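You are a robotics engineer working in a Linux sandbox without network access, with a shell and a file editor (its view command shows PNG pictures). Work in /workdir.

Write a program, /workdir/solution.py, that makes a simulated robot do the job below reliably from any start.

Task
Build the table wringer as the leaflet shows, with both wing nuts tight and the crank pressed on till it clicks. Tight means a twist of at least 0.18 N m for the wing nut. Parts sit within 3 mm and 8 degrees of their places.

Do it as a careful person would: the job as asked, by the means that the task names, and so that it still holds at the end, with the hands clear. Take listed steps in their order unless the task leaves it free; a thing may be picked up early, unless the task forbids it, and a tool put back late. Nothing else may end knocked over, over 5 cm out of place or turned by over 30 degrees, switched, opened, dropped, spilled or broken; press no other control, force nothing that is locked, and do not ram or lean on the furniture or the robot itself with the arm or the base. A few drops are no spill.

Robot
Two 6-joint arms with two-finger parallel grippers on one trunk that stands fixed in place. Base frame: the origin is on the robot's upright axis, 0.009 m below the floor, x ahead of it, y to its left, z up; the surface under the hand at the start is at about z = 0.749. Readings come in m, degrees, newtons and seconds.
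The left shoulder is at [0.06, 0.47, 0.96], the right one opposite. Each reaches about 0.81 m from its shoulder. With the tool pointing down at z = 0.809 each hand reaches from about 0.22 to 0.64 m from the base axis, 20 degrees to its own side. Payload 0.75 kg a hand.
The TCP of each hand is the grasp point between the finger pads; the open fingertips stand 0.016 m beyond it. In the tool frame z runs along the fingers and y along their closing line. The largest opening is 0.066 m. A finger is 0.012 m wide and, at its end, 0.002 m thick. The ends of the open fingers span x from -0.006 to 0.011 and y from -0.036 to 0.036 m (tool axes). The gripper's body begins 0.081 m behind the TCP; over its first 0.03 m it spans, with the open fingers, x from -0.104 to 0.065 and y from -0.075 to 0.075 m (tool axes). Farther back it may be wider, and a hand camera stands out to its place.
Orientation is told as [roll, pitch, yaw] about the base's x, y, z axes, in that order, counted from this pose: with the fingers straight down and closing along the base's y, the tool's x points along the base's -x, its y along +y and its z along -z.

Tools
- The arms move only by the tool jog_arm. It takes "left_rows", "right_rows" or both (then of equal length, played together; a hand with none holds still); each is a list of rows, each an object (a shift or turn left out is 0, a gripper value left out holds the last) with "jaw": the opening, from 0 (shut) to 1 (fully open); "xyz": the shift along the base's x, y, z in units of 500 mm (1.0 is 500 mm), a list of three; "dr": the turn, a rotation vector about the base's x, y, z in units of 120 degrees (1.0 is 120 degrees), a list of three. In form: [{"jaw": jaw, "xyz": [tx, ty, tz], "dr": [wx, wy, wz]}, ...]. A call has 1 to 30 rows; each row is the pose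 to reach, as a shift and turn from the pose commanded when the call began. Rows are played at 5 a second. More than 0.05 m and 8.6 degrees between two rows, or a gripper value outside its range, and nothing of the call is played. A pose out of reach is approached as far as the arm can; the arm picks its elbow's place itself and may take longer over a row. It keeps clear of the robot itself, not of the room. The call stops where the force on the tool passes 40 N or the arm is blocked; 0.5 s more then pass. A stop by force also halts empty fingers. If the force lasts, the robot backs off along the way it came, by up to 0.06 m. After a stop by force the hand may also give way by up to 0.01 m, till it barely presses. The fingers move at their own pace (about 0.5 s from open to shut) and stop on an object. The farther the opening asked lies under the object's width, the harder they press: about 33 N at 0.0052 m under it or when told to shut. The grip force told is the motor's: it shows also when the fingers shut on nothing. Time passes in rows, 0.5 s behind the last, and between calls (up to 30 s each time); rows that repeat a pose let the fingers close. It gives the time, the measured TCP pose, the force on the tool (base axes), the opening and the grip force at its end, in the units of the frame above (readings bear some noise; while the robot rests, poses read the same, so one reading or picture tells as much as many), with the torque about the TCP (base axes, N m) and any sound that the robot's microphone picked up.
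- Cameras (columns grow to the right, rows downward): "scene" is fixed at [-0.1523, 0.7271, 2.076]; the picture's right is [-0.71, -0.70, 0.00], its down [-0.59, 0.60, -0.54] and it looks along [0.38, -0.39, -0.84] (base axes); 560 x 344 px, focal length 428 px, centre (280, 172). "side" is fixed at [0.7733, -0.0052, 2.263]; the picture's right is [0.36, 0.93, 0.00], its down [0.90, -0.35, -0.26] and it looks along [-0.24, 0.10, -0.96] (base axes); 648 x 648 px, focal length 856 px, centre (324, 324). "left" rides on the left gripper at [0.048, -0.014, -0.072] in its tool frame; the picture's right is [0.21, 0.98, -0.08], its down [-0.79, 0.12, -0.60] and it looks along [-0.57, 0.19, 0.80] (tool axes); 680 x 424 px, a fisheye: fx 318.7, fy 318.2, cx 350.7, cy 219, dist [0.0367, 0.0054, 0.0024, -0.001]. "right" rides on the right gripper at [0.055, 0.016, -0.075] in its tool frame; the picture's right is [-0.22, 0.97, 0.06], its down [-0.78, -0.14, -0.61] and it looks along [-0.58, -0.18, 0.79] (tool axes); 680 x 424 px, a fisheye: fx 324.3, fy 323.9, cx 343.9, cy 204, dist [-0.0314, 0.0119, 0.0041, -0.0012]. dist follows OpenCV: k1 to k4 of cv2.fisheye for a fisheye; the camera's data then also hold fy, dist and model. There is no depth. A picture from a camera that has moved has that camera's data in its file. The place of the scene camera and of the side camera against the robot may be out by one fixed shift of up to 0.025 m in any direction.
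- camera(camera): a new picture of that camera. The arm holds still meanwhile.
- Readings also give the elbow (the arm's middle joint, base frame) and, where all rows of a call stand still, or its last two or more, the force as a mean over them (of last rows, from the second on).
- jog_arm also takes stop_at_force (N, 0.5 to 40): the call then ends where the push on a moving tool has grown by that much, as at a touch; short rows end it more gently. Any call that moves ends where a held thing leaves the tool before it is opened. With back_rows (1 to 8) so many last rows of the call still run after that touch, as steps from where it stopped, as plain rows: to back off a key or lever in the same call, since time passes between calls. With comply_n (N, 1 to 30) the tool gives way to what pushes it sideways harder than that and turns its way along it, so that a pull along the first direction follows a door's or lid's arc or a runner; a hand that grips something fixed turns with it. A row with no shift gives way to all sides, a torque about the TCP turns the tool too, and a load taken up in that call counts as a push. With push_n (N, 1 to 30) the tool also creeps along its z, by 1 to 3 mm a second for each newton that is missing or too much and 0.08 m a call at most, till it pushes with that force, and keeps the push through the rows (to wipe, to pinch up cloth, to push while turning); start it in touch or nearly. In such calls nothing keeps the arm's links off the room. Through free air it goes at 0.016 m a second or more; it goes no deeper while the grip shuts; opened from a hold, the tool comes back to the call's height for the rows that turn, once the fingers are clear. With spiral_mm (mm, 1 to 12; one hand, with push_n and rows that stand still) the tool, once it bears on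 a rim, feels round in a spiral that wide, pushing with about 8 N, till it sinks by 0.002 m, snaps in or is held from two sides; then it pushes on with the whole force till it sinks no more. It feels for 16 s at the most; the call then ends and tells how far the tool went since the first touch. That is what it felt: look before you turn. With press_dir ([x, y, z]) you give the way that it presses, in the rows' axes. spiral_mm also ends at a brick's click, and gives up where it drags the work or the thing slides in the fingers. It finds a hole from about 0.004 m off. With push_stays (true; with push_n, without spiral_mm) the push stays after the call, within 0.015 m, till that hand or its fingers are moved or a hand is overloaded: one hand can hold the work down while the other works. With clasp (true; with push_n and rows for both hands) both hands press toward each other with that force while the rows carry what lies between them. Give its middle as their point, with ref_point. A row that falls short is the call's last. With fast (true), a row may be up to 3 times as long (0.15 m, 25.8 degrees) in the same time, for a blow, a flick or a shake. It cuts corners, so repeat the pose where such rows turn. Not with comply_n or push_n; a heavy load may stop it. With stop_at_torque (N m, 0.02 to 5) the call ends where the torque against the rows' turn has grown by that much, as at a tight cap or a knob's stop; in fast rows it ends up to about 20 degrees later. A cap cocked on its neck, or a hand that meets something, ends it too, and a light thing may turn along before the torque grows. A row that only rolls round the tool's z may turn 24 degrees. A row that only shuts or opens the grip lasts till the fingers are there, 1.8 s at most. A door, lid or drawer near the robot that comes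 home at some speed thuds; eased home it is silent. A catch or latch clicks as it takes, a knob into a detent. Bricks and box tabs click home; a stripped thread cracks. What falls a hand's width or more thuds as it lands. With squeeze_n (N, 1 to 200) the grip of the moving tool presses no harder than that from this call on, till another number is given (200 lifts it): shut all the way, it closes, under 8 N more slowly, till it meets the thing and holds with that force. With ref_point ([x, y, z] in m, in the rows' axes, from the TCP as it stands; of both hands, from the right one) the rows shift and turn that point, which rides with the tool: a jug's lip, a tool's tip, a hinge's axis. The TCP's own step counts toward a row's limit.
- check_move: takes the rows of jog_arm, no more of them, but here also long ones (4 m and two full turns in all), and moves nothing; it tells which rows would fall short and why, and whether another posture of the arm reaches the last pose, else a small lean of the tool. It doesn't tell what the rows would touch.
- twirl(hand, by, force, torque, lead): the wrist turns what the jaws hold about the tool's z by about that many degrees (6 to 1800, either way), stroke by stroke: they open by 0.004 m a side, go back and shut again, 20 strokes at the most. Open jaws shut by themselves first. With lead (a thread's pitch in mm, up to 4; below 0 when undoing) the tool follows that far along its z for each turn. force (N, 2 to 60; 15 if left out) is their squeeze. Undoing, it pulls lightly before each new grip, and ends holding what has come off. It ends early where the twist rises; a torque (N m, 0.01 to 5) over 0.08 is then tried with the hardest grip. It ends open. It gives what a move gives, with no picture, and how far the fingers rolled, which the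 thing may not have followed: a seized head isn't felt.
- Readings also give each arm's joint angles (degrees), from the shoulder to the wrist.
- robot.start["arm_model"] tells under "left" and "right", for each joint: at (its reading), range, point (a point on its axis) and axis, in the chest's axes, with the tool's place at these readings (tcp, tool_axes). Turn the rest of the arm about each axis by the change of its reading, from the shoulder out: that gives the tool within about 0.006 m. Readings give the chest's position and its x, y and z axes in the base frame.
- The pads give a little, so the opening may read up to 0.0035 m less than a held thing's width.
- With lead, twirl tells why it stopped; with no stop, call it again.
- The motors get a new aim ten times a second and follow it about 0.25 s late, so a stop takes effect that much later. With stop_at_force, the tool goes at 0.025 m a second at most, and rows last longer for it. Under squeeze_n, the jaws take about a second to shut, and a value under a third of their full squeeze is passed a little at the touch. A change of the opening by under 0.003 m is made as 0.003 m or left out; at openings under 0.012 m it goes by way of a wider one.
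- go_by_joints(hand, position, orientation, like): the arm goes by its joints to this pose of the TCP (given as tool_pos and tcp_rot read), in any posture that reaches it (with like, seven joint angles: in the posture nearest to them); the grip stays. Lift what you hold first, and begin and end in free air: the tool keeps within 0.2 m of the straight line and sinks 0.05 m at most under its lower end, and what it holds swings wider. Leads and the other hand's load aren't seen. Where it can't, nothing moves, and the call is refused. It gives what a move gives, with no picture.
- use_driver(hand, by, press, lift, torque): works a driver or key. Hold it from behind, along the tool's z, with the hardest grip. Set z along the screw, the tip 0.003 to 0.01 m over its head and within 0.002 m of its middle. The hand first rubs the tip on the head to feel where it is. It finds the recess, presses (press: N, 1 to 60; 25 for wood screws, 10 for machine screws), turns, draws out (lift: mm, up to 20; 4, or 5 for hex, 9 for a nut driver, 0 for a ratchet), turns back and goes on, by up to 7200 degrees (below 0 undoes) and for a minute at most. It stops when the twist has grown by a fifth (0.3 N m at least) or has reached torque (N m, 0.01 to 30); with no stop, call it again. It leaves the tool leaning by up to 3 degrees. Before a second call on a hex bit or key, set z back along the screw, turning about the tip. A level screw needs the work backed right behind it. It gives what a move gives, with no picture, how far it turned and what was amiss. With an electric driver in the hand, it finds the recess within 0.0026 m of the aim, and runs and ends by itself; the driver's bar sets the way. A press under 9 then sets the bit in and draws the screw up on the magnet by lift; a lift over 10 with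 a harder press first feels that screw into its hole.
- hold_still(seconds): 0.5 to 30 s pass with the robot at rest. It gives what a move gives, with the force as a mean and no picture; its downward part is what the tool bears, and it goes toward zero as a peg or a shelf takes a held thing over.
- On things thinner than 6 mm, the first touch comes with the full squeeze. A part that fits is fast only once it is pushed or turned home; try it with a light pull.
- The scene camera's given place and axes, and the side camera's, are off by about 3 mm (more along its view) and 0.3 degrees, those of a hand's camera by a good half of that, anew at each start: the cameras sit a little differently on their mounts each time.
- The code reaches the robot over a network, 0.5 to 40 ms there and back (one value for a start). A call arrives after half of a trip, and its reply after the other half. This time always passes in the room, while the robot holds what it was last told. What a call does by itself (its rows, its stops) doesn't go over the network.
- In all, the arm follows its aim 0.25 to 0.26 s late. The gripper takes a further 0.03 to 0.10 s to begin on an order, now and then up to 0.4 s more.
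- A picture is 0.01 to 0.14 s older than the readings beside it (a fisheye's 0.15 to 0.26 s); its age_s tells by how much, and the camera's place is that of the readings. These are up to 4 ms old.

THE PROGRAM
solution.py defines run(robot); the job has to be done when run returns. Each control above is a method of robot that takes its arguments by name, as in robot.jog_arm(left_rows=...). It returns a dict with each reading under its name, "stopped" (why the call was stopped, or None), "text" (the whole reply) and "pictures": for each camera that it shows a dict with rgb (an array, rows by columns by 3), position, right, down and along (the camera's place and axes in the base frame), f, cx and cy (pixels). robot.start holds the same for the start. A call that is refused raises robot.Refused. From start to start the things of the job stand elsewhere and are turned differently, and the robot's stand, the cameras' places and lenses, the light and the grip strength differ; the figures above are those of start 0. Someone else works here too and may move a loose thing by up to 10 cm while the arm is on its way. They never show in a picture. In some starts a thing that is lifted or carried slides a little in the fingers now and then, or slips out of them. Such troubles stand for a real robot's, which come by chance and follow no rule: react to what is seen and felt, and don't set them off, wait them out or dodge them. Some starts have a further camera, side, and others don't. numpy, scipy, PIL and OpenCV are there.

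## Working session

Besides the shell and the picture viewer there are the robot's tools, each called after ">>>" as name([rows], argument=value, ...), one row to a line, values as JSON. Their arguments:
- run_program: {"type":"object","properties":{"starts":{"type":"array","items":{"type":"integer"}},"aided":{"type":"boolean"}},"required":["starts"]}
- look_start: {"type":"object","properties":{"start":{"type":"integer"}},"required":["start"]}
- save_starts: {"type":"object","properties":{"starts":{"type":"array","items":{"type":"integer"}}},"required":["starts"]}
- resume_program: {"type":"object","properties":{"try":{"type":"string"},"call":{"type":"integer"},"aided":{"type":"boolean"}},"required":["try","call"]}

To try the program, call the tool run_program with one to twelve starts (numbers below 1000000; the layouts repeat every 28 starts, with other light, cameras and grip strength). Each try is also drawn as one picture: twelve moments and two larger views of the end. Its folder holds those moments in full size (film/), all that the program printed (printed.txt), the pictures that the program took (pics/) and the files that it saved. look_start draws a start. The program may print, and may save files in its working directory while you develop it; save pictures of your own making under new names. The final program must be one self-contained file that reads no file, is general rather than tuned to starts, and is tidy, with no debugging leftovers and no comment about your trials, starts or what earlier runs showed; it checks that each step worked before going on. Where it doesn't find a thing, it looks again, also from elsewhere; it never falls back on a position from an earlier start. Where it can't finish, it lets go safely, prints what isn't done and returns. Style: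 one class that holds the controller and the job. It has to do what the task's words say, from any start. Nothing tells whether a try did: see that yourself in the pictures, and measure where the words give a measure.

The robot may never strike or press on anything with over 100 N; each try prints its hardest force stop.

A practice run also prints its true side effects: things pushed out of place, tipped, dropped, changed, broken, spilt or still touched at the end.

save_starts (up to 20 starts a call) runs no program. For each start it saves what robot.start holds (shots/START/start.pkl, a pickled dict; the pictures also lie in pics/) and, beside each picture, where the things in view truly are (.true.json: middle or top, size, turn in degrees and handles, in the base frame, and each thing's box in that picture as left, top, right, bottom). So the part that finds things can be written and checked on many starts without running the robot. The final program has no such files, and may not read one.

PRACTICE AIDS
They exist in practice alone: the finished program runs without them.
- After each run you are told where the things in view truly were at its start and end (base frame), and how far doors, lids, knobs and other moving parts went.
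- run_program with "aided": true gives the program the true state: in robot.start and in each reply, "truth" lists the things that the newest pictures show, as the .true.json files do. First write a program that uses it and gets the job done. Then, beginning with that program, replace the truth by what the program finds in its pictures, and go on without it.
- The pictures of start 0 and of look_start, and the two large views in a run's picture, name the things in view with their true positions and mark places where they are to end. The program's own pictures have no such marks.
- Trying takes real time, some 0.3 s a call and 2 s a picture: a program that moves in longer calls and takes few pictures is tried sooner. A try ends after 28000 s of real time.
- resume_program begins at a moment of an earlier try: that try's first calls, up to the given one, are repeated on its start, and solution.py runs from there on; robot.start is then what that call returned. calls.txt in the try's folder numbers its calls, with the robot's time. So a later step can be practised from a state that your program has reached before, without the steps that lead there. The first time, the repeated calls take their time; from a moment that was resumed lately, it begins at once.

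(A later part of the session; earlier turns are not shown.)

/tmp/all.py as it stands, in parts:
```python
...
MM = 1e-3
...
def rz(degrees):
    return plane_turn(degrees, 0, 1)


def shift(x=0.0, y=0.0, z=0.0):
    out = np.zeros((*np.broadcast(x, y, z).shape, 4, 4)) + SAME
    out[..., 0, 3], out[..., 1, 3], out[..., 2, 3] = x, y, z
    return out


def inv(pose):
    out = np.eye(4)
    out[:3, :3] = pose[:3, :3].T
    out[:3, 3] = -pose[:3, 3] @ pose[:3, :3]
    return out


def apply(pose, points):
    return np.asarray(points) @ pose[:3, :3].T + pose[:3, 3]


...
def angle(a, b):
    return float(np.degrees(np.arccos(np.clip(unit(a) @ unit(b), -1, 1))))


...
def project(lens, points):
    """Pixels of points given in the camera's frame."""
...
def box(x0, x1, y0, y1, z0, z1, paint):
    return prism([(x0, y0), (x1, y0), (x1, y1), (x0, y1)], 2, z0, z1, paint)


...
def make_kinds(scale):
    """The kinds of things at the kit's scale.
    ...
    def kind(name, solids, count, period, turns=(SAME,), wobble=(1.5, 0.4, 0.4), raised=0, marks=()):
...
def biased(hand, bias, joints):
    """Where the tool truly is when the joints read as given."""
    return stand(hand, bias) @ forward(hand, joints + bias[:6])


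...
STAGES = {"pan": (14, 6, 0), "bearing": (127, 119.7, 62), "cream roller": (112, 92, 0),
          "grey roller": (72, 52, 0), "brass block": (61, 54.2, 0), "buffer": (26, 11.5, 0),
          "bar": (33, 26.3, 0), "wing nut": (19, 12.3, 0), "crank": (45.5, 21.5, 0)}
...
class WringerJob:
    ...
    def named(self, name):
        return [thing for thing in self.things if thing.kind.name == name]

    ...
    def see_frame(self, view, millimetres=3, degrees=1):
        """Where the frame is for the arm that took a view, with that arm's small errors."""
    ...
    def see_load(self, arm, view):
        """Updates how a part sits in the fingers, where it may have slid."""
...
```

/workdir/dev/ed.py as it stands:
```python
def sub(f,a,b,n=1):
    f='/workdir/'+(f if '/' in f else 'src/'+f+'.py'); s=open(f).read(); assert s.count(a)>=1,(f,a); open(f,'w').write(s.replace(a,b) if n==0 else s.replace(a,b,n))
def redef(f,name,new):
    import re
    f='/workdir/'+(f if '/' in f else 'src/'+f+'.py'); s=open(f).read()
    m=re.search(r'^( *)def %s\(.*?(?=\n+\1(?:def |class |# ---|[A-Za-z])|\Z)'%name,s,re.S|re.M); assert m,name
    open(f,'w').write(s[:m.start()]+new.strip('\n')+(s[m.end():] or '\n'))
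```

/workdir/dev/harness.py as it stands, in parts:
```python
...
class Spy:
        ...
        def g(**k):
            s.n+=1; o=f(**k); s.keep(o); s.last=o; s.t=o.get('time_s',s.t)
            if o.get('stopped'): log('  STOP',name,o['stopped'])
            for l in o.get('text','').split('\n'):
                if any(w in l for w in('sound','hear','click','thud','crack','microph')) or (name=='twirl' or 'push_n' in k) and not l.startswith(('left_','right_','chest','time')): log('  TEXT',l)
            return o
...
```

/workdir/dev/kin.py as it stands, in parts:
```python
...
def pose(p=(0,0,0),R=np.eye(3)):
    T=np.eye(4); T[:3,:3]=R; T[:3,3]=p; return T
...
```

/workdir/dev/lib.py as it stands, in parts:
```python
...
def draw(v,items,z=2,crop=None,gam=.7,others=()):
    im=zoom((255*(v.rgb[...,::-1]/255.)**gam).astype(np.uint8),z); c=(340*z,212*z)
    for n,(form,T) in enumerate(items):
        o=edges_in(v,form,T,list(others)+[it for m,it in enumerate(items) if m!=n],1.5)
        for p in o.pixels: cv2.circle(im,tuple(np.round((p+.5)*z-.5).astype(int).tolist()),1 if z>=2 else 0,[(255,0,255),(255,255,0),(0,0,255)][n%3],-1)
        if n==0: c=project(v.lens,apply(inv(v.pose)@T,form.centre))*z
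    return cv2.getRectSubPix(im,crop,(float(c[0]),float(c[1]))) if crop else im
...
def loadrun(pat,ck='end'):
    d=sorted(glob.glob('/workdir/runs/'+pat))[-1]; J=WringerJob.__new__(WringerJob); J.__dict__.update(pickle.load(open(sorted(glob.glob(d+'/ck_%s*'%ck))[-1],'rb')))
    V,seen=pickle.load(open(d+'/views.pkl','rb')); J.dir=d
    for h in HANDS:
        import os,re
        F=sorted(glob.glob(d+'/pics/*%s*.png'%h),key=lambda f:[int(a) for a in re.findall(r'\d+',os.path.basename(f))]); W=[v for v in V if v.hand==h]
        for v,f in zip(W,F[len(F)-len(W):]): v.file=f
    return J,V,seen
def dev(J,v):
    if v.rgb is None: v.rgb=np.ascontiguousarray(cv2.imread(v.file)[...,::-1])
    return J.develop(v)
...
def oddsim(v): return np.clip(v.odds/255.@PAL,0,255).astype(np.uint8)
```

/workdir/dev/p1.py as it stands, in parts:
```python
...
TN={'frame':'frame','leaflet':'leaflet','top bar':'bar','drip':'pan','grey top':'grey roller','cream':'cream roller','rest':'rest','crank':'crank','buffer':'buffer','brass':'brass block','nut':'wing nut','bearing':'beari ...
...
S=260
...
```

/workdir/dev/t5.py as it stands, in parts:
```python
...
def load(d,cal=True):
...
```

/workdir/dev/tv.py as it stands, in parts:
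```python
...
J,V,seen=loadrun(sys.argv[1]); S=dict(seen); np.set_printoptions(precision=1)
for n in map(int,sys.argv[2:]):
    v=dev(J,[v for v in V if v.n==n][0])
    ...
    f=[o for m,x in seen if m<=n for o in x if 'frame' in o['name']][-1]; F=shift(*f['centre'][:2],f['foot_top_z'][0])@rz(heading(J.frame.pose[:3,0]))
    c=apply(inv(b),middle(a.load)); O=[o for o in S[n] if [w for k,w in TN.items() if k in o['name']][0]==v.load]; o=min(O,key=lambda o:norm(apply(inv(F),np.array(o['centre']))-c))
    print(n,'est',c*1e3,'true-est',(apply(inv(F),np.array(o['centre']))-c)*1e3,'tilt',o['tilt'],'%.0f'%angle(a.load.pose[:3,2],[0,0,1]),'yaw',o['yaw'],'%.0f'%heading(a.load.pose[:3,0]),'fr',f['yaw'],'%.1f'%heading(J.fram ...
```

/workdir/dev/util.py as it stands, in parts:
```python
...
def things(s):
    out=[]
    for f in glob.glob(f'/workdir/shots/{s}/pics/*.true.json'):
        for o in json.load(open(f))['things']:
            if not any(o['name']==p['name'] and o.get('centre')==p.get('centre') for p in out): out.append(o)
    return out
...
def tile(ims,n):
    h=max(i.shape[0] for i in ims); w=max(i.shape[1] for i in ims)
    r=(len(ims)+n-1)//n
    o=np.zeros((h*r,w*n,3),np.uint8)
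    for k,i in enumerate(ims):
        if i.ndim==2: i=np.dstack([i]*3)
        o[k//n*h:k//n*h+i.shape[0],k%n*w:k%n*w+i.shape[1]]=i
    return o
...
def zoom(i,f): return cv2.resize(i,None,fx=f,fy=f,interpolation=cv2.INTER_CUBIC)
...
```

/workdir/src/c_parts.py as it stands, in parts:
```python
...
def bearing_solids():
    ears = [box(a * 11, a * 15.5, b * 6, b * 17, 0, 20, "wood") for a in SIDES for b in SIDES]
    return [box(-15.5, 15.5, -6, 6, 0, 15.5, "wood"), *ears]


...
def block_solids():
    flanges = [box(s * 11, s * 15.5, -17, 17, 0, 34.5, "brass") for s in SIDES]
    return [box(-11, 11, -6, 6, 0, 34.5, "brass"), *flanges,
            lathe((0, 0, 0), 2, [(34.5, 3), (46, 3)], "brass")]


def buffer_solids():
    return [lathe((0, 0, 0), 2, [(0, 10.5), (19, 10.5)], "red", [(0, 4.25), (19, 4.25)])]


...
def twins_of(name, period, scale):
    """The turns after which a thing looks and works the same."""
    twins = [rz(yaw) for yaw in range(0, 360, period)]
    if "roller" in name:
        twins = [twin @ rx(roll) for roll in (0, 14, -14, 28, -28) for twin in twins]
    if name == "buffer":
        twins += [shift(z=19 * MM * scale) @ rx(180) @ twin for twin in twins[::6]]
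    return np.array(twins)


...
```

View /tmp/t.jpg

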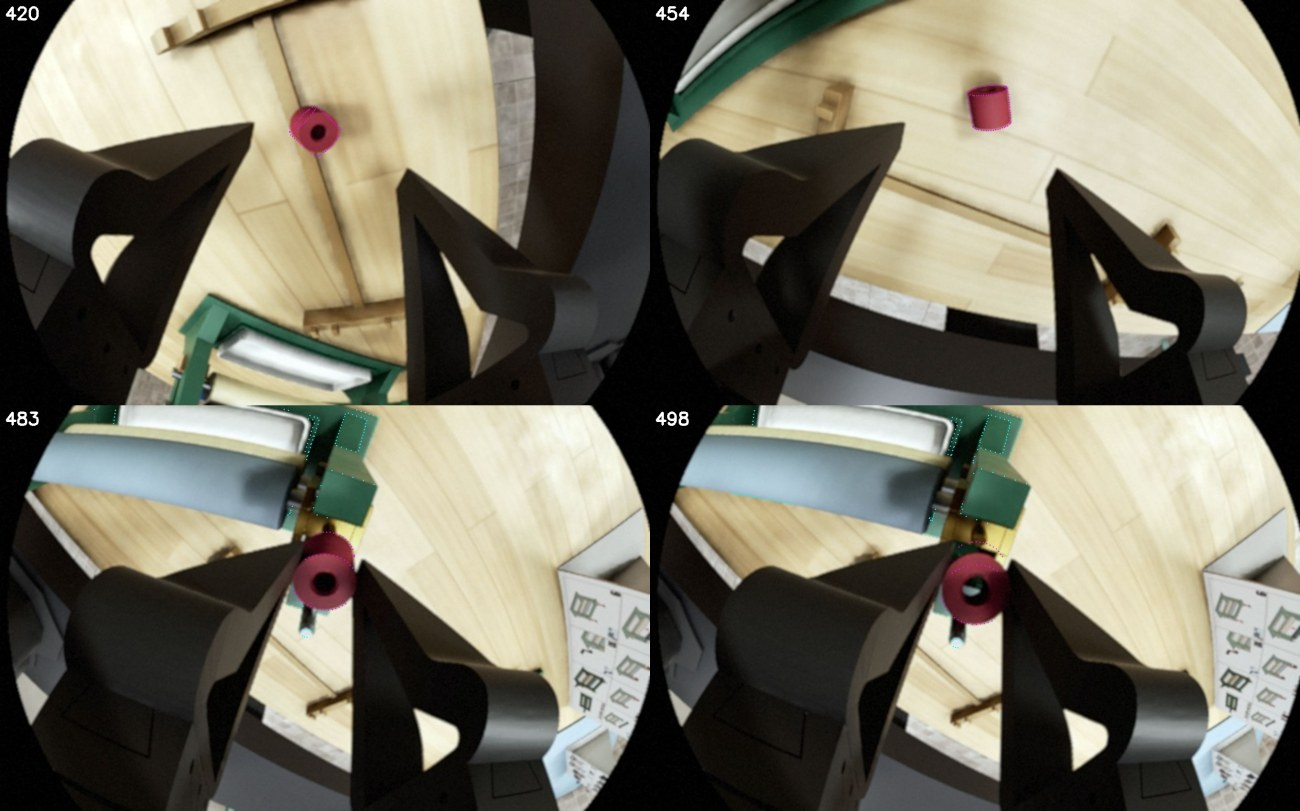

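```bash
cd /workdir/dev; python - <<'EOF'
from ed import *
sub('dev/tv.py',"    c=apply(inv(b)","""    B=np.array([o['centre'] for m,x in seen for o in x if ('bearing' in o['name'] or 'brass' in o['name'])]); B=apply(inv(F),B); B=B[(abs(B[:,1])<.008)&(abs(abs(B[:,0])-.135*J.scale)<.004)&(B[:,2]>.05)&(B[:,2]<.16*J.scale)]
    if len(B): F=F@rz(np.degrees(np.mean([(B[m,1]/B[m,0]).mean() for m in (B[:,0]>0,B[:,0]<0) if m.any()])))
    c=apply(inv(b)""")
sub('dev/tv.py',"    print(n,'est'","    e=apply(inv(F),np.array(o['centre']))-c\n    print(n,v.load[:4],'tool',(inv(a.tool)@b)[:3,:3]@e*1e3,'hold',(a.hold@shift(*a.load.kind.form.centre))[:3,3]*1e3,'err',e*1e3,'tilt',o['tilt'],'%.0f'%angle(a.load.pose[:3,2],[0,0,1])); continue\n    print(n,'est'")
sub('dev/tv.py',"for n in map(int,sys.argv[2:]):","N=sys.argv[2:]\nif not N[0].isdigit(): N=[l.split()[0] for l in open(J.dir+'/out.txt') if 'lineup '+N[0] in l][:int(N[1])]\nfor n in map(int,N):")
EOF
for s in 28 7; do python tv.py 043_start$s buf 7; done; for s in 0 35 15; do python tv.py 043_start$s buf 4;  python tv.py 043_start$s win 3; done; ./lo 043_start7 400 460 'frame frame|File|^  |lying' | cut -c1-100 | head -30
```

```text
388 buff tool [-2.2 -0.3  3.3] hold [ 2.2 -0.5 12.8] err [-0.3 -1.2 -3.7] tilt 0 0
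390 buff tool [-2.8 -0.1  4.3] hold [ 2.2 -0.6 12.7] err [-0.1 -1.6 -4.9] tilt 0 1
480 buff tool [-2.1  0.5  4.3] hold [-0.1 -0.5 15. ] err [-0.5  2.  -4.3] tilt 0 1
483 buff tool [-1.6  0.2  3.9] hold [-0.1 -0.4 15.2] err [-0.2  1.6 -3.9] tilt 0 1
486 buff tool [-1.   0.1  3.1] hold [-0.8 -0.4 12.5] err [-0.1  0.9 -3.1] tilt 4 3
489 buff tool [-1.4  0.3  3.1] hold [-1.5 -0.3  9.7] err [-0.4  1.5 -3. ] tilt 2 2
492 buff tool [-2.   0.3  3.3] hold [-1.7 -0.3  9. ] err [-0.4  2.2 -3.1] tilt 2 1
446 buff tool [-0.8  0.1  2.7] hold [ 1.1 -0.6 15. ] err [ 0.1 -0.7 -2.7] tilt 0 1
448 buff tool [-1.3  1.1  2.2] hold [ 0.7 -0.4 15.7] err [ 1.1 -1.3 -2.3] tilt 1 0
488 buff tool [3.2 0.8 7.4] hold [ 3.8 -0.4 14.1] err [-0.7 -5.2 -6.2] tilt 1 1
491 buff tool [-1.6  0.7  3.5] hold [ 3.8 -0.4 14.2] err [-0.7  0.7 -3.8] tilt 1 0
556 wing tool [-2.6  0.7  1.1] hold [ 3.5  0.  14.6] err [ 2.6  1.2 -0.7] tilt 3 2
559 wing tool [-2.7  1.   4.2] hold [ 4.   0.3 11.9] err [ 3.2  1.6 -3.7] tilt 5 1
685 wing tool [-2.4  0.  -0.3] hold [ 4.6  0.1 18.5] err [ 2.3 -0.4  0.5] tilt 3 1
488 buff tool [-2.7 -0.1  3.9] hold [ 0.9 -0.7 12.5] err [-0.1 -1.7 -4.4] tilt 2 2
490 buff tool [-1.5 -0.2  3.6] hold [ 0.7 -0.7 12.8] err [-0.2 -0.5 -3.9] tilt 1 1
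532 buff tool [-1.8  0.9  2.5] hold [ 1.4 -0.6 16.1] err [ 0.9 -2.4 -2. ] tilt 0 1
534 buff tool [-1.3 -0.1  2.7] hold [ 1.1 -0.6 16.4] err [-0.  -1.9 -2.3] tilt 0 1
604 wing tool [ 3.5 -0.5  0.4] hold [ 2.1 -0.  16.6] err [-2.9 -2.  -0.1] tilt 4 4
639 wing tool [ 5.  -1.8  0.5] hold [ 0.2 -0.4 17.9] err [-4.  -3.5 -0.3] tilt 11 1
641 wing tool [ 5.4 -1.5 -0.6] hold [ 0.  -0.6 18.6] err [-4.5 -3.2  0.7] tilt 11 1
 400 556 seated brass s39 w22 n77 [-1 -0.3 0.1 0.1 -0.8 0.2] 
 400 556 SEAT brass [-0.5 1 0.3 -1.1 -0.3 0.2] [-0.1 1 -2.7] tilt 2 yaw 78.0 z [0.847, 0.891]
 400 556 == checkpoint buff1 cpu 65
 400 556 LEG buffe right cost 5.8 at [328.6 -277.3 743.4] tilt 15 [309 26.9 733.3]
 406 565 grasp buffe [0.6 0.2 0.2 0 0.1 -0.1] 
 409 568 load buffe s62 w64 n49 [0.6 0.5 2.3 0.1 0.3 0.1] dw -0.4
 411 572 load buffe s43 w41 n47 [0.1 0 -0.2 0.1 -0.1 0.1] dw -0.4
 413 575 down buffe [3.1 3.1 6.8 0.7 -0.3 -0.1] 
 415 578 LEG buffe left cost 0.5 at [309 26.9 742.1] tilt 0 seat
 421 588 grasp buffe [0.5 0.8 0.6 0.4 0 -0.1] 
 424 592 load buffe s59 w61 n44 [1.1 -0.4 -4.1 0.4 -0.7 0 ] dw -1.0
 426 598 load buffe s45 w42 n45 [0 0 -0.2 0.2 -0.1 0 ] dw -1.0
 426 598 lineup buffe [0.1 1.6 12.6 0.4 0.1 0 ] 
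 428 599 load buffe s39 w37 n43 [-0.1 -0.1 0 0 -0.1 0 ] dw -1.0
 428 599 lineup buffe [0.5 0.1 2.9 -0.3 0 0 ] 
 429 602 lower 2 buffe [0.8 -1 9.6 -0.7 -0.1 0 ] 
 431 603 load buffe s39 w39 n42 [0 0 0 -0.1 0.1 0 ] dw -1.0
 431 603 lineup buffe [0.6 0.2 -2 0.4 -0.1 0 ] 
 432 605 lower 2 buffe [-0.6 -1.3 9.2 -0.7 0.1 0.2] 
 434 607 load buffe s33 w34 n35 [0 0 0 0.1 0.2 0 ] dw -1.0
 434 607 lineup buffe [-2.7 0.9 -0.6 0 0.4 0 ] 
 436 608 load buffe s39 w39 n42 [-0.2 0.1 0.2 -0.2 -0.2 0 ] dw -1.0
 436 608 lineup buffe [1.1 0.8 2.8 -0.2 -0.2 0 ] 
 437 611 lower 2 buffe [0.2 -1 9.6 -0.9 -0.2 0 ] 
 439 612 load buffe s34 w34 n37 [0.1 -0.1 -0.1 0.2 0.3 0 ] dw -1.0
 439 612 lineup buffe [1.4 -0.4 -1.7 0.5 0.3 0 ] 
 440 615 lower 2 buffe [1.1 -1.1 9.2 -0.6 -0.4 0 ] 
 442 616 load buffe s39 w39 n36 [0.1 0 -0.1 0.1 0.1 0 ] dw -1.0
 442 616 lineup buffe [1.2 0 -0.3 0.3 -0.1 0 ] 
 443 618 lower 2 buffe [-0.4 -2 9.1 -0.8 -0.1 -0.2] Traceback (most recent call last):
  File "/workdir/dev/tv.py", line 15, in <module>
    c=apply(inv(b),middle(a.load)); O=[o for o in S[n] if [w for k,w in TN.items() if k in o['name']][0]==v.load]; o=min(O,key=lambda o:norm(apply(inv(F),np.array(o['centre']))-c))
                                                          ~~~~~~~~~~~~~~~~~~~~~~~~~~~~~~~~~~~~~~~~~~~^^^
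IndexError: list index out of range
Traceback (most recent call last):
  File "/workdir/dev/tv.py", line 15, in <module>
    c=apply(inv(b),middle(a.load)); O=[o for o in S[n] if [w for k,w in TN.items() if k in o['name']][0]==v.load]; o=min(O,key=lambda o:norm(apply(inv(F),np.array(o['centre']))-c))
                                                          ~~~~~~~~~~~~~~~~~~~~~~~~~~~~~~~~~~~~~~~~~~~^^^
IndexError: list index out of range
Traceback (most recent call last):
  File "/workdir/dev/tv.py", line 15, in <module>
    c=apply(inv(b),middle(a.load)); O=[o for o in S[n] if [w for k,w in TN.items() if k in o['name']][0]==v.load]; o=min(O,key=lambda o:norm(apply(inv(F),np.array(o['centre']))-c))
                                                          ~~~~~~~~~~~~~~~~~~~~~~~~~~~~~~~~~~~~~~~~~~~^^^
IndexError: list index out of range
```

```bash
cd /workdir/dev; python - <<'EOF'
from p1 import *
import collections
D=collections.defaultdict(list)
for s in range(28):
    T=things(s); k=[o for o in T if 'frame' in o['name']][0]['size'][0]/.31
    for o in T: D[o['name']].append(np.array(o['size'])/k*1e3)
for n,v in D.items(): print(n,np.mean(v,0),np.std(v,0).round(1),(lambda f:(f.high-f.low)*1e3)(make_kinds(1.)[[w for k,w in TN.items() if k in n][0]].form))
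EOF
python - <<'EOF'
from ed import *
sub('dev/tv.py',"O=[o for o in S[n] if [w for k,w in TN.items() if k in o['name']][0]==v.load]; o=","O=[o for o in S[n] if [w for k,w in TN.items() if k in o['name']][:1]==[v.load]]\n    if not O: continue\n    o=")
sub('dev/tv.py',"if 'lineup '+N[0] in l][:int(N[1])]","if 'lineup '+N[0].strip('.') in l][:int(N[1])]")
EOF
(for s in 0 35 33; do python tv.py 043_start$s . 99; done > /tmp/a.txt &  for s in 28 15 7; do python tv.py 043_start$s . 22; done > /tmp/b.txt; wait); python - <<'EOF'
import re,numpy as np,collections
np.set_printoptions(precision=1,suppress=True)
D=collections.defaultdict(list)
for l in list(open('/tmp/a.txt'))+list(open('/tmp/b.txt')):
    D[l.split()[1]].append([float(x) for g in re.findall(r'\[(.*?)\]',l) for x in g.split()])
for n,v in D.items(): v=np.array(v); print(n,len(v),'med',np.median(v,0)[:3],'sd',v.std(0)[:3],'hold y',v[:,4].mean().round(1),'frame rms',np.sqrt((v[:,6:]**2).mean(0)))
EOF
```

```text
green wringer frame [310.   136.   206.01] [0.  0.4 0.3] [310. 136. 206.]
white drip pan [199.97  89.99  18.05] [0.3 0.3 0.3] [200.  90.  18.]
wooden bearing block [31.4  33.97 20.15] [0.3 0.3 0.3] [31. 34. 20.]
brass pressure block [31.4  33.97 45.97] [0.3 0.3 0.3] [31. 34. 46.]
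red rubber buffer [21.28 21.28 19.32] [0.2 0.2 0.2] [21.   20.85 19.  ]
cream drive roller [ 39.97  39.97 335.89] [0.3 0.3 0.5] [336.  40.  40.]
grey top roller [ 39.97  39.97 311.96] [0.3 0.3 0.2] [312.  40.  40.]
green top bar [310.    61.96  13.99] [0.  0.3 0.2] [310.    62.    14.05]
wing nut [14.39 36.02 21.18] [0.3 0.3 0.3] [14.32 36.   21.  ]
green wringer crank [81.03 26.04 88.  ] [0.3 0.3 0.3] [79.92 25.96 88.  ]
wooden roller rest [281.93 115.92  27.96] [0.3 0.3 0.3] [282. 116.  28.]
wringer leaflet [411.14 188.56 259.74] [30.1 13.6 19.1] [430. 196. 272.]
pan 22 med [ 0.1 -1.1 -1.6] sd [1.7 0.6 1.7] hold y 7.6 frame rms [2.2 1.  2.3]
bear 24 med [ 0.3 -0.2  0. ] sd [1.3 0.4 0.9] hold y 0.1 frame rms [0.6 1.4 0.9]
crea 11 med [0.7 0.  0.1] sd [1.4 0.5 0.5] hold y 0.1 frame rms [1.5 0.5 0.5]
grey 11 med [0.7 0.1 0.2] sd [0.6 0.4 0.6] hold y 0.0 frame rms [0.9 0.4 0.6]
bras 15 med [ 0.5 -0.4  1.5] sd [0.9 0.6 0.8] hold y 0.0 frame rms [0.8 0.8 1.8]
buff 28 med [-1.6  0.1  3.5] sd [2.4 1.1 3.1] hold y -0.3 frame rms [1.1 2.5 4. ]
bar 9 med [ 2.8 -0.7 -0.2] sd [0.9 0.9 1.6] hold y 0.2 frame rms [3.1 1.2 1.6]
wing 6 med [-2.  -0.3  0.6] sd [0.3 0.5 1.1] hold y 0.0 frame rms [1.4 1.7 1.3]Traceback (most recent call last):
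  File "/workdir/dev/tv.py", line 11, in <module>
    a=J.arms[v.hand]; a.tool=biased(a.name,a.bias,v.joints); a.hold=v.hold; a.load=min((t for t in J.named(v.load) if t.pose is not None),key=lambda t:norm((t.pose-a.tool@a.hold)[:3,3])); J.see_load(a,v); b=J.see_frame(v)
                                                                                                                                                                                                               ~~~~~~~~~~~^^^
  File "/tmp/all.py", line 1865, in see_frame
    raise Setback("the frame is not where it was")
lib.Setback: the frame is not where it was
Traceback (most recent call last):
  File "/workdir/dev/tv.py", line 11, in <module>
    a=J.arms[v.hand]; a.tool=biased(a.name,a.bias,v.joints); a.hold=v.hold; a.load=min((t for t in J.named(v.load) if t.pose is not None),key=lambda t:norm((t.pose-a.tool@a.hold)[:3,3])); J.see_load(a,v); b=J.see_frame(v)
                                                                                                                                                                                                               ~~~~~~~~~~~^^^
  File "/tmp/all.py", line 1865, in see_frame
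    raise Setback("the frame is not where it was")
lib.Setback: the frame is not where it was
Traceback (most recent call last):
  File "/workdir/dev/tv.py", line 11, in <module>
    a=J.arms[v.hand]; a.tool=biased(a.name,a.bias,v.joints); a.hold=v.hold; a.load=min((t for t in J.named(v.load) if t.pose is not None),key=lambda t:norm((t.pose-a.tool@a.hold)[:3,3])); J.see_load(a,v); b=J.see_frame(v)
                                                                                                                                                                                                               ~~~~~~~~~~~^^^
  File "/tmp/all.py", line 1865, in see_frame
    raise Setback("the frame is not where it was")
lib.Setback: the frame is not where it was
```

```bash
cd /workdir/dev; python - <<'EOF'
from ed import *
sub('c_parts','[(0, 10.5), (19, 10.5)], "red", [(0, 4.25), (19, 4.25)]','[(0, 10.85), (19.4, 10.85)], "red", [(0, 4.3), (19.4, 4.3)]')
sub('c_parts','shift(z=19 * MM * scale)','shift(z=19.4 * MM * scale)')
sub('c_parts','a * 11, a * 15.5','a * 11.2, a * 15.7'); sub('c_parts','box(-15.5, 15.5, -6, 6','box(-15.7, 15.7, -6, 6'); sub('c_parts','s * 11, s * 15.5','s * 11.2, s * 15.7')
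sub('dev/tv.py',"; J.see_load(a,v); b=J.see_frame(v)","\n    try: J.see_load(a,v); b=J.see_frame(v)\n    except Setback: continue")
EOF
for s in 28 7 35 15; do python tv.py 043_start$s buf 3; done | cut -c1-100; ./lo 043_start15 573 720 'frame frame|File|^  |lying|twist' | cut -c1-90 | head -44; ./lo 043_start33 555 600 'frame frame|File|^  |lying|twist' | cut -c1-90
```

```text
388 buff tool [-2.2 -0.3  3.3] hold [ 2.2 -0.5 12.8] err [-0.3 -1.2 -3.7] tilt 0 0
390 buff tool [-2.8 -0.1  4.3] hold [ 2.2 -0.6 12.7] err [-0.1 -1.6 -4.9] tilt 0 1
480 buff tool [-2.1  0.5  4.3] hold [-0.1 -0.5 15. ] err [-0.5  2.  -4.3] tilt 0 1
426 buff tool [-1.9  0.9  4.1] hold [ 5.7 -0.4  5.8] err [ 0.9 -1.8 -4.2] tilt 1 0
428 buff tool [-2.4  1.   3.4] hold [ 5.6 -0.5  5.8] err [ 1.  -2.4 -3.4] tilt 0 0
431 buff tool [-1.4  0.6  3.5] hold [ 5.6 -0.5  5.8] err [ 0.7 -1.4 -3.6] tilt 1 0
382 buff tool [-0.4  0.4  3.9] hold [ 3.7 -0.4  6.9] err [ 0.5 -0.3 -3.9] tilt 1 0
385 buff tool [-1.8  0.5  3.7] hold [ 3.7 -0.5  6.8] err [ 0.5 -1.7 -3.7] tilt 0 1
387 buff tool [-1.6  0.9  3.6] hold [ 3.6 -0.5  7. ] err [ 0.9 -1.5 -3.7] tilt 0 1
488 buff tool [-2.7 -0.1  3.9] hold [ 0.9 -0.7 12.5] err [-0.1 -1.7 -4.4] tilt 2 2
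490 buff tool [-1.5 -0.2  3.6] hold [ 0.7 -0.7 12.8] err [-0.2 -0.5 -3.9] tilt 1 1
532 buff tool [-1.8  0.9  2.5] hold [ 1.4 -0.6 16.1] err [ 0.9 -2.4 -2. ] tilt 0 1
 573 853 seated bar s58 w61 n208 [0.8 -0.9 -1.2 0.2 0.4 -0.3] 
 573 853 SEAT bar [-1.1 -0.3 -1.2 0 -0.4 -0.3] [-1.3 -0.5 0.2] tilt 0 yaw 116.0 z [0.9, 0.
 573 853 == checkpoint wing1 cpu 98
 573 853 LEG wing right cost 13.7 at [468 -333.7 742.1] tilt 29 [358.8 99.6 736.1]
 581 866 grasp wing [-0.4 -0.6 2.4 0.7 -0.4 -0.4] 
 584 869 load wing s36 w38 n63 [1 0.4 -1 -0.1 -4.7 -0.3] dw -1.6
 586 874 load wing s23 w21 n62 [0 0.1 -0.3 0 -1.4 -0.6] dw -1.6
 588 877 down wing [4.9 4 9.6 0.7 -0.9 0.7] 
 590 880 LEG wing left cost 0.4 at [358.8 99.6 743.6] tilt 0 seat
 598 893 grasp wing [-0.2 0 0.7 -0.3 -0.1 -0.2] 
 601 895 load wing s13 w14 n83 [-1.1 0 -0.1 -0.2 -3.9 0.7] dw -1.6
 604 905 load wing s14 w15 n80 [0.6 0 -0.3 0.1 3.3 -0.3] dw -1.6
 604 905 lineup wing [-0.5 0.3 15.4 -2.1 3.4 0 ] 
 606 906 load wing s13 w13 n79 [0.2 0 -0.4 -0.1 0.9 -0.1] dw -1.6
 606 906 SETBACK it has slipped in the fingers
 609 915 down wing [-0.7 -0.6 -0.2 0 0.1 0.2] 
 611 918 LEG wing left cost 0.0 at [489.3 409.7 743.6] tilt 0 seat
 618 924 grasp wing [0.2 1.9 0.2 0 -0.1 0.3] 
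 621 926 load wing s21 w22 n79 [0 0 0.1 0.2 1.2 0.4] dw -1.4
 623 932 load wing s12 w12 n81 [-2 0 -1 -0.3 2.3 0.6] dw -1.4
 623 932 SETBACK it has slipped in the fingers
 626 940 down wing [-0.3 -0.3 1.1 0 -0.1 -0.2] 
 628 942 LEG wing left cost 0.0 at [325 128.5 745.6] tilt 0 seat
 634 951 grasp wing [0.2 -0.3 0.7 -0.2 -0.2 -0.3] 
 637 954 load wing s18 w15 n83 [-1.4 -0.2 1 0 -1.2 0.4] dw -1.6
 639 961 load wing s15 w13 n83 [-2.5 -0.2 -0.3 -0.1 -1.3 0.6] dw -1.6
 639 961 lineup wing [4.5 1.7 13.5 0.1 -0.6 0 ] 
 641 962 load wing s15 w14 n83 [-0.2 -0.2 0.6 0.1 0.6 0.1] dw -1.6
 641 962 lineup wing [1.8 -0.5 -1.5 -0.3 -0.5 0 ] 
 642 965 lower 2 wing [-7.3 -1.8 5.6 -0.6 1.3 -0.1] 
 644 972 pulltest wing [0.6 -1.8 11.3 -0.5 -0.4 0.1] 
 648 982 load wing s14 w15 n76 [1.4 0.1 1.5 0 -1.3 0.3] dw -1.6
 648 982 lineup wing [0.2 0.4 10.2 0.4 -0.9 0 ] 
 650 984 load wing s14 w13 n81 [-0.3 0 0.8 -0.1 -1.7 0.4] dw -1.6
 650 984 lineup wing [2.1 -0.1 -2.1 1.1 -2.4 0 ] 
 652 985 load wing s15 w13 n73 [0.2 0.3 -0.6 -0.1 -1.6 -0.1] dw -1.6
 652 985 lineup wing [-0.1 -0.3 2 0.4 -1.3 0 ] 
 653 988 lower 2 wing [-1.8 -0.6 0.3 -0.1 0.5 0 ] 
 655 995 pulltest wing [0.6 -1.8 9.1 -0.3 -0.4 0.1] 
 659 1005 load wing s16 w16 n79 [0.5 0.1 -1.1 0.1 10.5 -0.3] dw -1.6
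 659 1005 lineup wing [-2.9 -0.6 13.1 -4 9.9 0 ] 
 661 1007 load wing s11 w10 n80 [0 0.1 -0.1 0 0.9 0 ] dw -1.6
 661 1007 SETBACK it has slipped in the fingers
 664 1015 down wing [-0.5 -1.1 -1.2 -0.1 -0.2 -0.3] 
 555 777 LEG wing left cost 8.3 at [394.9 184.6 753.8] tilt 30 [287.8 75.7 749.9]
 560 785 grasp wing [1.1 -0.6 0.2 -0.3 0 0.1] 
 563 788 load wing s36 w34 n63 [1.2 -0.1 -1.3 0.4 -3.5 -0.2] dw -1.6
 565 791 load wing s40 w39 n63 [0.6 -0.4 -0.9 0.2 1.9 -0.1] dw -1.6
 567 794 down wing [1.5 -0.2 0.4 -0.1 0 0.4] 
 569 797 LEG wing left cost 0.0 at [287.8 75.7 757.4] tilt 0 seat
 574 804 grasp wing [0.2 0.7 0 0.2 0 0 ] 
 577 808 load wing s21 w22 n83 [0.1 0 0.2 -0.2 0.4 0.7] dw -1.6
 579 811 load wing s22 w22 n82 [0 0 0 -0.1 0 0.3] dw -1.6
 579 811 lineup wing [-1 1.6 15 -0.2 -0.1 0 ] 
 581 813 load wing s25 w25 n84 [0.1 0 -0.1 0.1 0.1 0 ] dw -1.6
 581 813 lineup wing [1.2 -0.5 -0.3 -0.3 -0.3 0 ] 
 582 816 lower 2 wing [1.4 1.4 5.4 0.7 -0.2 -0.2] 
 584 823 pulltest wing [-1.3 -0.1 5.2 0.2 0.7 -0.3] 
 585 824 STOP jog_arm stopped in row 3 (left hand): the held thing left the tool; the comm
 588 834 SETBACK it is not held as it should be
 590 836 LEG wing left cost 3.9 at [208.3 378.8 753.8] tilt 30 odd
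 595 847 grasp wing [0.8 0 0.3 0 -0.1 -0.1] 
 597 850 STOP jog_arm stopped in row 4 (left hand): the held thing left the tool; the comm
Stopped at wing nut: the fingers missed its boss Not done: wing nut, wing nut, crank
```

```bash
cd /workdir/dev; python - <<'EOF'
from ed import *
sub('dev/lib.py',"    return J,V,seen","    J.kinds=make_kinds(J.scale); WringerJob.trace=lambda *a:None\n    for t in J.things:\n        if t.kind.name in STAGES or t is J.frame: t.kind=J.kinds[t.kind.name]\n    return J,V,seen")
EOF
for s in 28 7 35 15; do python tv.py 043_start$s buf 2; done | cut -c1-100; cat > p9.py <<'EOF'
from lib import *
ims=[]
for r,ns in (('15',(621,641)),('33',(581,)),('0',(559,))):
    J,V,seen=loadrun('043_start'+r)
    for n in ns:
        v=dev(J,[v for v in V if v.n==n][0]); a=J.arms[v.hand]; a.tool=biased(a.name,a.bias,v.joints); a.hold=v.hold; a.load=J.named(v.load)[0]; J.things=[a.load]; J.see_load(a,v)
        T=a.load.pose; c=project(v.lens,apply(inv(v.pose)@T,a.load.kind.form.centre))*3
        ims+=[cv2.getRectSubPix(zoom((255*(v.rgb[...,::-1]/255.)**.7).astype(np.uint8),3),(440,230),(float(c[0]),float(c[1]))),draw(v,[(a.load.kind.form,T)],z=3,crop=(440,230)),cv2.getRectSubPix(zoom(oddsim(v),3),(440,230),(float(c[0]),float(c[1])))]
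cv2.imwrite('/tmp/t.jpg',tile(ims,3))
EOF
python p9.py
```

```text
388 buff tool [-0.8 -0.1  0.5] hold [ 1.1 -0.3 14.7] err [-0.1 -0.7 -0.7] tilt 0 1
390 buff tool [-1.4  0.1  1.4] hold [ 1.  -0.3 14.9] err [ 0.1 -1.  -1.7] tilt 0 1
426 buff tool [-0.7  0.7  2. ] hold [ 4.5 -0.1  7.8] err [ 0.7 -0.6 -2. ] tilt 1 1
428 buff tool [-1.2  0.6  1.3] hold [ 4.4 -0.2  7.8] err [ 0.6 -1.2 -1.3] tilt 0 1
382 buff tool [0.7 0.2 1.9] hold [ 2.5 -0.1  8.9] err [ 0.3  0.8 -1.9] tilt 1 0
385 buff tool [-0.6  0.2  1.6] hold [ 2.6 -0.2  8.8] err [ 0.3 -0.5 -1.6] tilt 0 1
488 buff tool [-1.4 -0.3  1.9] hold [-0.3 -0.4 14.5] err [-0.3 -1.  -2.2] tilt 2 2
490 buff tool [-0.5 -0.4  1.8] hold [-0.3 -0.5 14.7] err [-0.4  0.  -1.8] tilt 1 0
```

View /tmp/t.jpg

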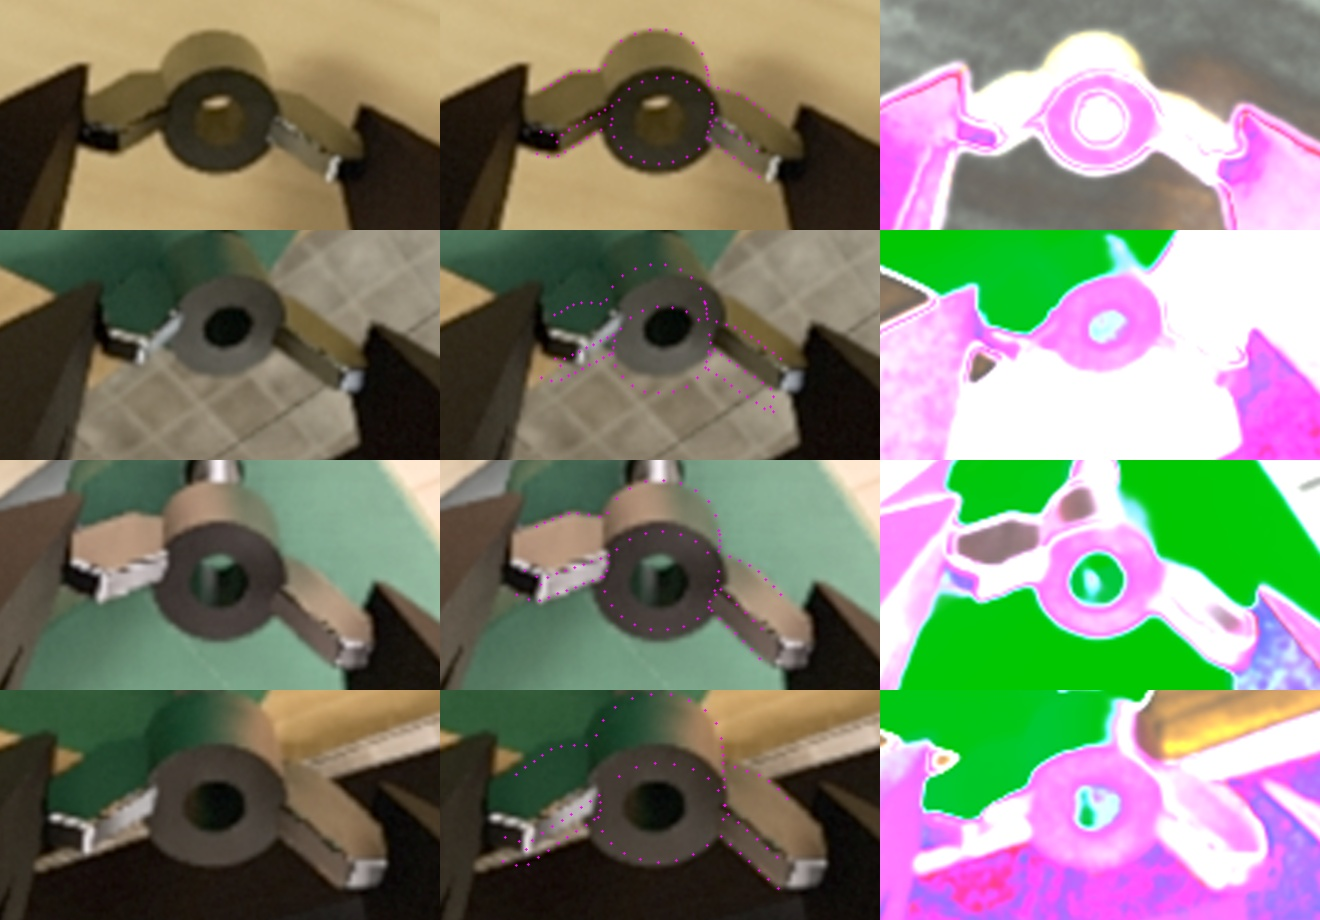

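```bash
cd /workdir; sed -n '/^def lathe/,/^def cast(/p' src/b_shape.py; sed -n '/^def outline/,$p' src/b_shape.py; sed -n '/^def support/,/^def displaced/p;' src/e_see.py | sed '/^def expect/,$d'
```

```text
def lathe(origin, axis, profile, paint, bores=()):
    """Convex solid of revolution; profile and bores are (height, radius) pairs."""
    along = np.eye(3)[axis]
    count = round(8 * max(radius for _, radius in profile) ** 0.5)
    lines = []
    for height, radius in [profile[0], profile[-1], *bores]:
        ring = circle(origin + height * along, axis, radius, count)
        lines += zip(ring, np.roll(ring, 1, 0))
    cones = [(origin + h0 * along, origin + h1 * along, r0, r1)
             for (h0, r0), (h1, r1) in zip(profile, profile[1:])]
    corners = np.vstack([circle(origin + h * along, axis, r, count) for h, r in profile])
    return solid(corners, paint, lines, cones)


def shape(solids, scale, step=2.0):
    """Joins solids given in millimetres and samples their edges every step millimetres."""
    size = scale * MM
    points, tangents, rims = [], [], []
    for item in solids:
        for a, b in item.lines:
            count = max(1, round(norm(b - a) / step))
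            points += [a + (b - a) * (i + 0.5) / count for i in range(count)]
            tangents += [unit(b - a)] * count
        for a, b, r0, r1 in item.cones:
            count = round(norm(b - a) / step)
            for t in (np.arange(count) + 0.5) / max(count, 1):
                rims.append([*((a + (b - a) * t) * size), *unit(b - a),
                             (r0 + (r1 - r0) * t) * size, (r1 - r0) / norm(b - a)])
    corners = np.vstack([item.corners for item in solids]) * size
    low, high = corners.min(0), corners.max(0)
    return Record(points=np.array(points) * size, tangents=np.array(tangents),
                  rims=np.array(rims).reshape(-1, 8), corners=corners, low=low, high=high,
                  centre=(low + high) / 2, radius=norm(high - low) / 2,
                  planes=np.vstack([item.planes for item in solids]) * [1, 1, 1, size],
                  starts=np.cumsum([0] + [len(item.planes) for item in solids[:-1]]),
                  paints=np.array([PAINTS.index(item.paint) for item in solids]))


def cast(form, eye, directions):
def outline(view, form, pose, others=(), spacing=3.0):
    """The edge points of a shape that show in a view, with the paints on both their sides."""
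    points, tangents = contour(form, inv(pose)[:3, 3])
    seen = apply(pose, points)
    pixels = project(view.lens, seen)
    along = project(view.lens, apply(pose, points + 1e-4 * tangents)) - pixels
    keep = sample(view.clear, pixels) > 0.9
    keep &= norm(along) * norm(seen) > 0.25e-4 * view.lens.fx
    index = np.flatnonzero(keep)
    bodies = [(form, pose), *others]
    index = index[cast_all(bodies, unit(seen[index]))[0] > norm(seen[index]) - 0.4 * MM]
    cell = np.column_stack([pixels[index] // spacing, np.abs(unit(along[index]))[:, 0] > 0.7])
    index = index[np.unique(cell @ [4096, 2, 1], return_index=True)[1]]
    normals = unit(along[index]) @ [[0, 1], [-1, 0]]
    beside = pixels[index] + np.array([-3, -1.8, -0.6, 0.6, 1.8, 3])[:, None, None] * normals
    beams = rays(view.lens, beside.reshape(-1, 2))
    distance, paint = cast_all(bodies, beams)
    paint = paint.reshape(6, -1)
    chords = unit(np.diff((beams * np.minimum(distance, 9.0)[:, None]).reshape(6, -1, 3), axis=0))
    smooth = (chords[1:] * chords[:-1]).sum(2) > 0.97
    crease = smooth[0] & smooth[3] & ~(smooth[1] & smooth[2]) & (paint[2] > 0)
    real = (paint[0] == paint[2]) & (paint[3] == paint[5]) & ((paint[2] != paint[3]) | crease)
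    index = index[real]
    return Record(index=index, points=points[index], tangents=tangents[index],
                  pixels=pixels[index], normals=normals[real], paints=paint[2:4][:, real])


def sample(image, pixels):
    """Bilinear samples of an image; zero outside it."""
    flat = pixels.reshape(-1, 2).astype(np.float32)
    count = len(flat)
    flat = np.pad(flat, ((0, 1024 - count % 1024), (0, 0))).reshape(-1, 1024, 2)
    out = cv2.remap(image, flat, None, cv2.INTER_LINEAR)
    return out.reshape(-1, *image.shape[2:])[:count].reshape(pixels.shape[:-1] + image.shape[2:])


def support(view, edge, pixels, span):
    """How well, 0 to 1, the picture shows an outline's points at the given pixels."""
    if span not in view.blurred:
        image = blur(view.rgb.astype(np.float32), 0.6 * span)
        view.blurred[span] = np.log(image + 20)
    across, along = span * edge.normals, span * edge.normals @ [[0, 1], [-1, 0]]
    step, drift = (norm(sample(view.blurred[span], pixels + d) - sample(view.blurred[span], pixels - d))
                   for d in (across, along))
    score = np.maximum(step - drift, 0) / (step + 0.12)
    for side, paint, other in ((-1, *edge.paints), (1, *edge.paints[::-1])):
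        odds = odds_at(view, pixels + side * (span + 1.5) * edge.normals,
                       np.where(paint > 0, paint, other))
        doubt = DOUBT[np.where(paint > 0, paint, other)]
        score = score * np.where(paint > 0, doubt + (1 - doubt) * odds,
                                 1 - (0.85 - 0.7 * doubt) * odds)
    return score * sample(view.clear, pixels)


DOUBT = np.array([{"wood": 0.6, "brass": 0.4, "steel": 0.3, "cream": 0.3, "white": 0.3,
                   "black": 0.3}.get(name, 0.1) for name in PAINTS])


def nearest_edges(view, edge, reach):
    """For each outline point, the likeliest edge within reach pixels across it, and its weight."""
    offsets = np.arange(-reach - 1, reach + 1.01, 0.5)
    pixels = edge.pixels + offsets[:, None, None] * edge.normals
    light = sample(view.light, pixels)
    slope = norm(light[2:] - light[:-2])
    before, here, after = slope[:-2], slope[1:-1], slope[2:]
    weight = support(view, edge, pixels[2:-2], 1.2) * ((here >= before) & (here > after))
    offsets = offsets[2:-2, None] + 0.25 * (after - before) / np.maximum(
        2 * here - before - after, 1e-9)
    best = (weight * np.exp(-np.square(offsets / reach))).argmax(0), np.arange(len(edge.pixels))
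    return edge.pixels + np.clip(offsets[best], -99, 99)[:, None] * edge.normals, weight[best]


def displaced(prior, steps, points):
```

```bash
cd /workdir; sed -n '/^def paint_odds/,/^def clear_field/p' src/e_see.py | head -34; cd dev; ./lo 043_start10 284 301 'frame frame|File|^  ' | cut -c1-130; grep -E '^(29[3-6]) ' ../runs/043_start10/moves.txt | sed 's/  */ /g' | cut -c1-220;  ./lo 043_start15 289 300 'frame frame|File|^  ' | cut -c1-130; grep -E '^(300) ' ../runs/043_start15/moves.txt | sed 's/  */ /g' | cut -c1-220; ./lo 043_start28 45 63 'File|^  ' | cut -c1-130
```

```text
def paint_odds(rgb, tint):
    """For each pixel and paint, from 0 to 255, how much it looks like that paint."""
    colour = colours(rgb) - np.float32(tint)
    like = (norm(colour[::4, ::4, :2]) < 0.08) & (np.abs(colour[::4, ::4, 2]) < 0.8)
    if like.mean() > 0.03:
        colour[..., 2] -= np.median(colour[::4, ::4, 2][like])
    odds = np.zeros((*rgb.shape[:2], len(PAINTS)), np.uint8)
    for name, bounds in TINTS.items():
        inside = [0.5 + 0.5 * np.tanh((colour @ b[:3] + b[3]) / 2) for b in np.float32(bounds)]
        odds[..., PAINTS.index(name)] = 255 * np.prod(inside, 0)
    return odds


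def clear_field(lens, size, mount, opening):
 284 427 seated beari s44 w33 n54 [0.1 0 0.1 0.3 0 -0.1] 
 284 427 SEAT beari [0 0.1 0.2 0.2 0.6 0 ] [-0.9 0.7 -0.3] tilt 0 yaw -64.0 z [0.801, 0.821]
 284 427 == checkpoint crea1 cpu 56
 284 427 LEG cream left cost 1.7 at [352.2 -76.3 765.2] tilt 15 seat
 286 432 lying cream s45 w37 n119 [-2.6 9 0.2 0.1 0 3 ] 
 288 434 lying cream s45 w37 n118 [-0.2 0.1 0.9 0.3 -0.1 0.1] 
 291 437 grasp cream [0.5 2.7 -4.3 0.8 -0.2 0 ] 
 294 440 load cream s46 w41 n87 [-0.1 0.1 0 0.1 -2.7 0 ] dw -1.0
 295 442 STOP jog_arm stopped in row 5 (left hand): the arm was blocked; the commanded pose is now the measured one
 295 442 SETBACK the arm was stopped on its way
 296 444 STOP jog_arm stopped in row 6 (left hand): the force on the tool passed its limit at 40 N (the readings are from after th
 298 448 STOP jog_arm stopped in row 5 (left hand): the arm was blocked; the commanded pose is now the measured one
 300 451 STOP jog_arm stopped in row 4 (left hand): the force on the tool passed its limit at 40 N (the readings are from after th
 301 452 LEG cream left cost 2.4 at [347.9 -55.3 769.7] tilt 14 seat
Stopped at cream roller: no grip is within reach Not done: cream roller, grey roller, brass block, brass block, buffer, buffer, ba
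293 withdraw advance 4 dq [ 0. -4. -1.1 0.6 5. -1.2] eq [ 0.3 3.9 0.2 0.2 -0.5 -0.3] err [-10.7 3.7 -41.6 0.2 3.7 0.6] sag [ 0.1 3.4 0.6 0. -0.3 -0.2] q [-57.3 57.4 52.5 -11.7 63.4 46.2] lag [ 1.1 56. 11.7 -1. -6.6 -1.9]
295 travel insert 23 dq [ 59.1 -57.5 60.5 -1.9 -1.6 22.8] eq [-59.2 57.4 -63.8 2.9 10.5 -24.8] err [ -85.2 -471.1 -160.8 5. 6.9 -37.6] sag [ 0.1 3.4 0.6 0. -0.3 -0.2] q [-57.4 57.4 49. -10.6 72.6 43.9] lag [ 1.3 33.8 6.3
296 travel put_down 15 dq [ 9.2 -26.6 52.6 21.3 -35.1 -90.9] eq [ -8.9 26.7 -55. -19.9 44.3 85.6] err [ 82. -138.9 10.7 -10. 14.4 -85. ] sag [ 0.1 3.4 0.6 0. -0.3 -0.2] q [-57.1 57.5 46.7 -9.2 81.7 38.6] lag [ 1.3 33.8 6
 289 430 seated beari s33 w11 n50 [-0.2 0.7 0.5 -0.6 -0.3 -0.1] 
 289 430 SEAT beari [0.6 -0.3 0.8 -0.1 1.1 -0.1] [0.9 0.5 -0.1] tilt 0 yaw -64.0 z [0.789, 0.807]
 289 430 == checkpoint crea1 cpu 62
 289 430 LEG cream left cost 14.4 at [440.5 -97.2 758.9] tilt 30 [482.4 620 752.5]
 291 437 lying cream s55 w54 n122 [-5.1 2.6 -2 0.1 0 2.3] 
 293 438 lying cream s55 w54 n110 [-0.1 0 0.2 -0.3 0 0.1] 
 296 442 grasp cream [2.1 1.2 0 0 -0.7 0 ] 
 299 444 load cream s34 w28 n64 [0.2 0.1 -0.2 0.1 2.7 -0.2] dw -0.5
 300 446 STOP jog_arm stopped in row 4 (left hand): the force on the tool passed its limit at 40 N (the readings are from after th
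 300 446 SETBACK the arm was stopped on its way
Stopped at wing nut: it is nowhere to be seen Not done: wing nut, crank
300 travel put_down 29 dq [ 82.9 -31.4 61.3 -31.8 -11.6 34.1] eq [-82.8 31.2 -62.6 33.8 18.3 -37.5] err [-398.3 -537. -17.1 7.1 -9.2 -77.7] sag [ 0.2 3.7 -0. 0. 0.2 0. ] q [ -50.1 60.7 51. -18.7 54.1 -135.4] lag [ 2.1 37
Stopped at buffer: it does not go in Not done: buffer, bar, wing nut, wing nut, crank
```

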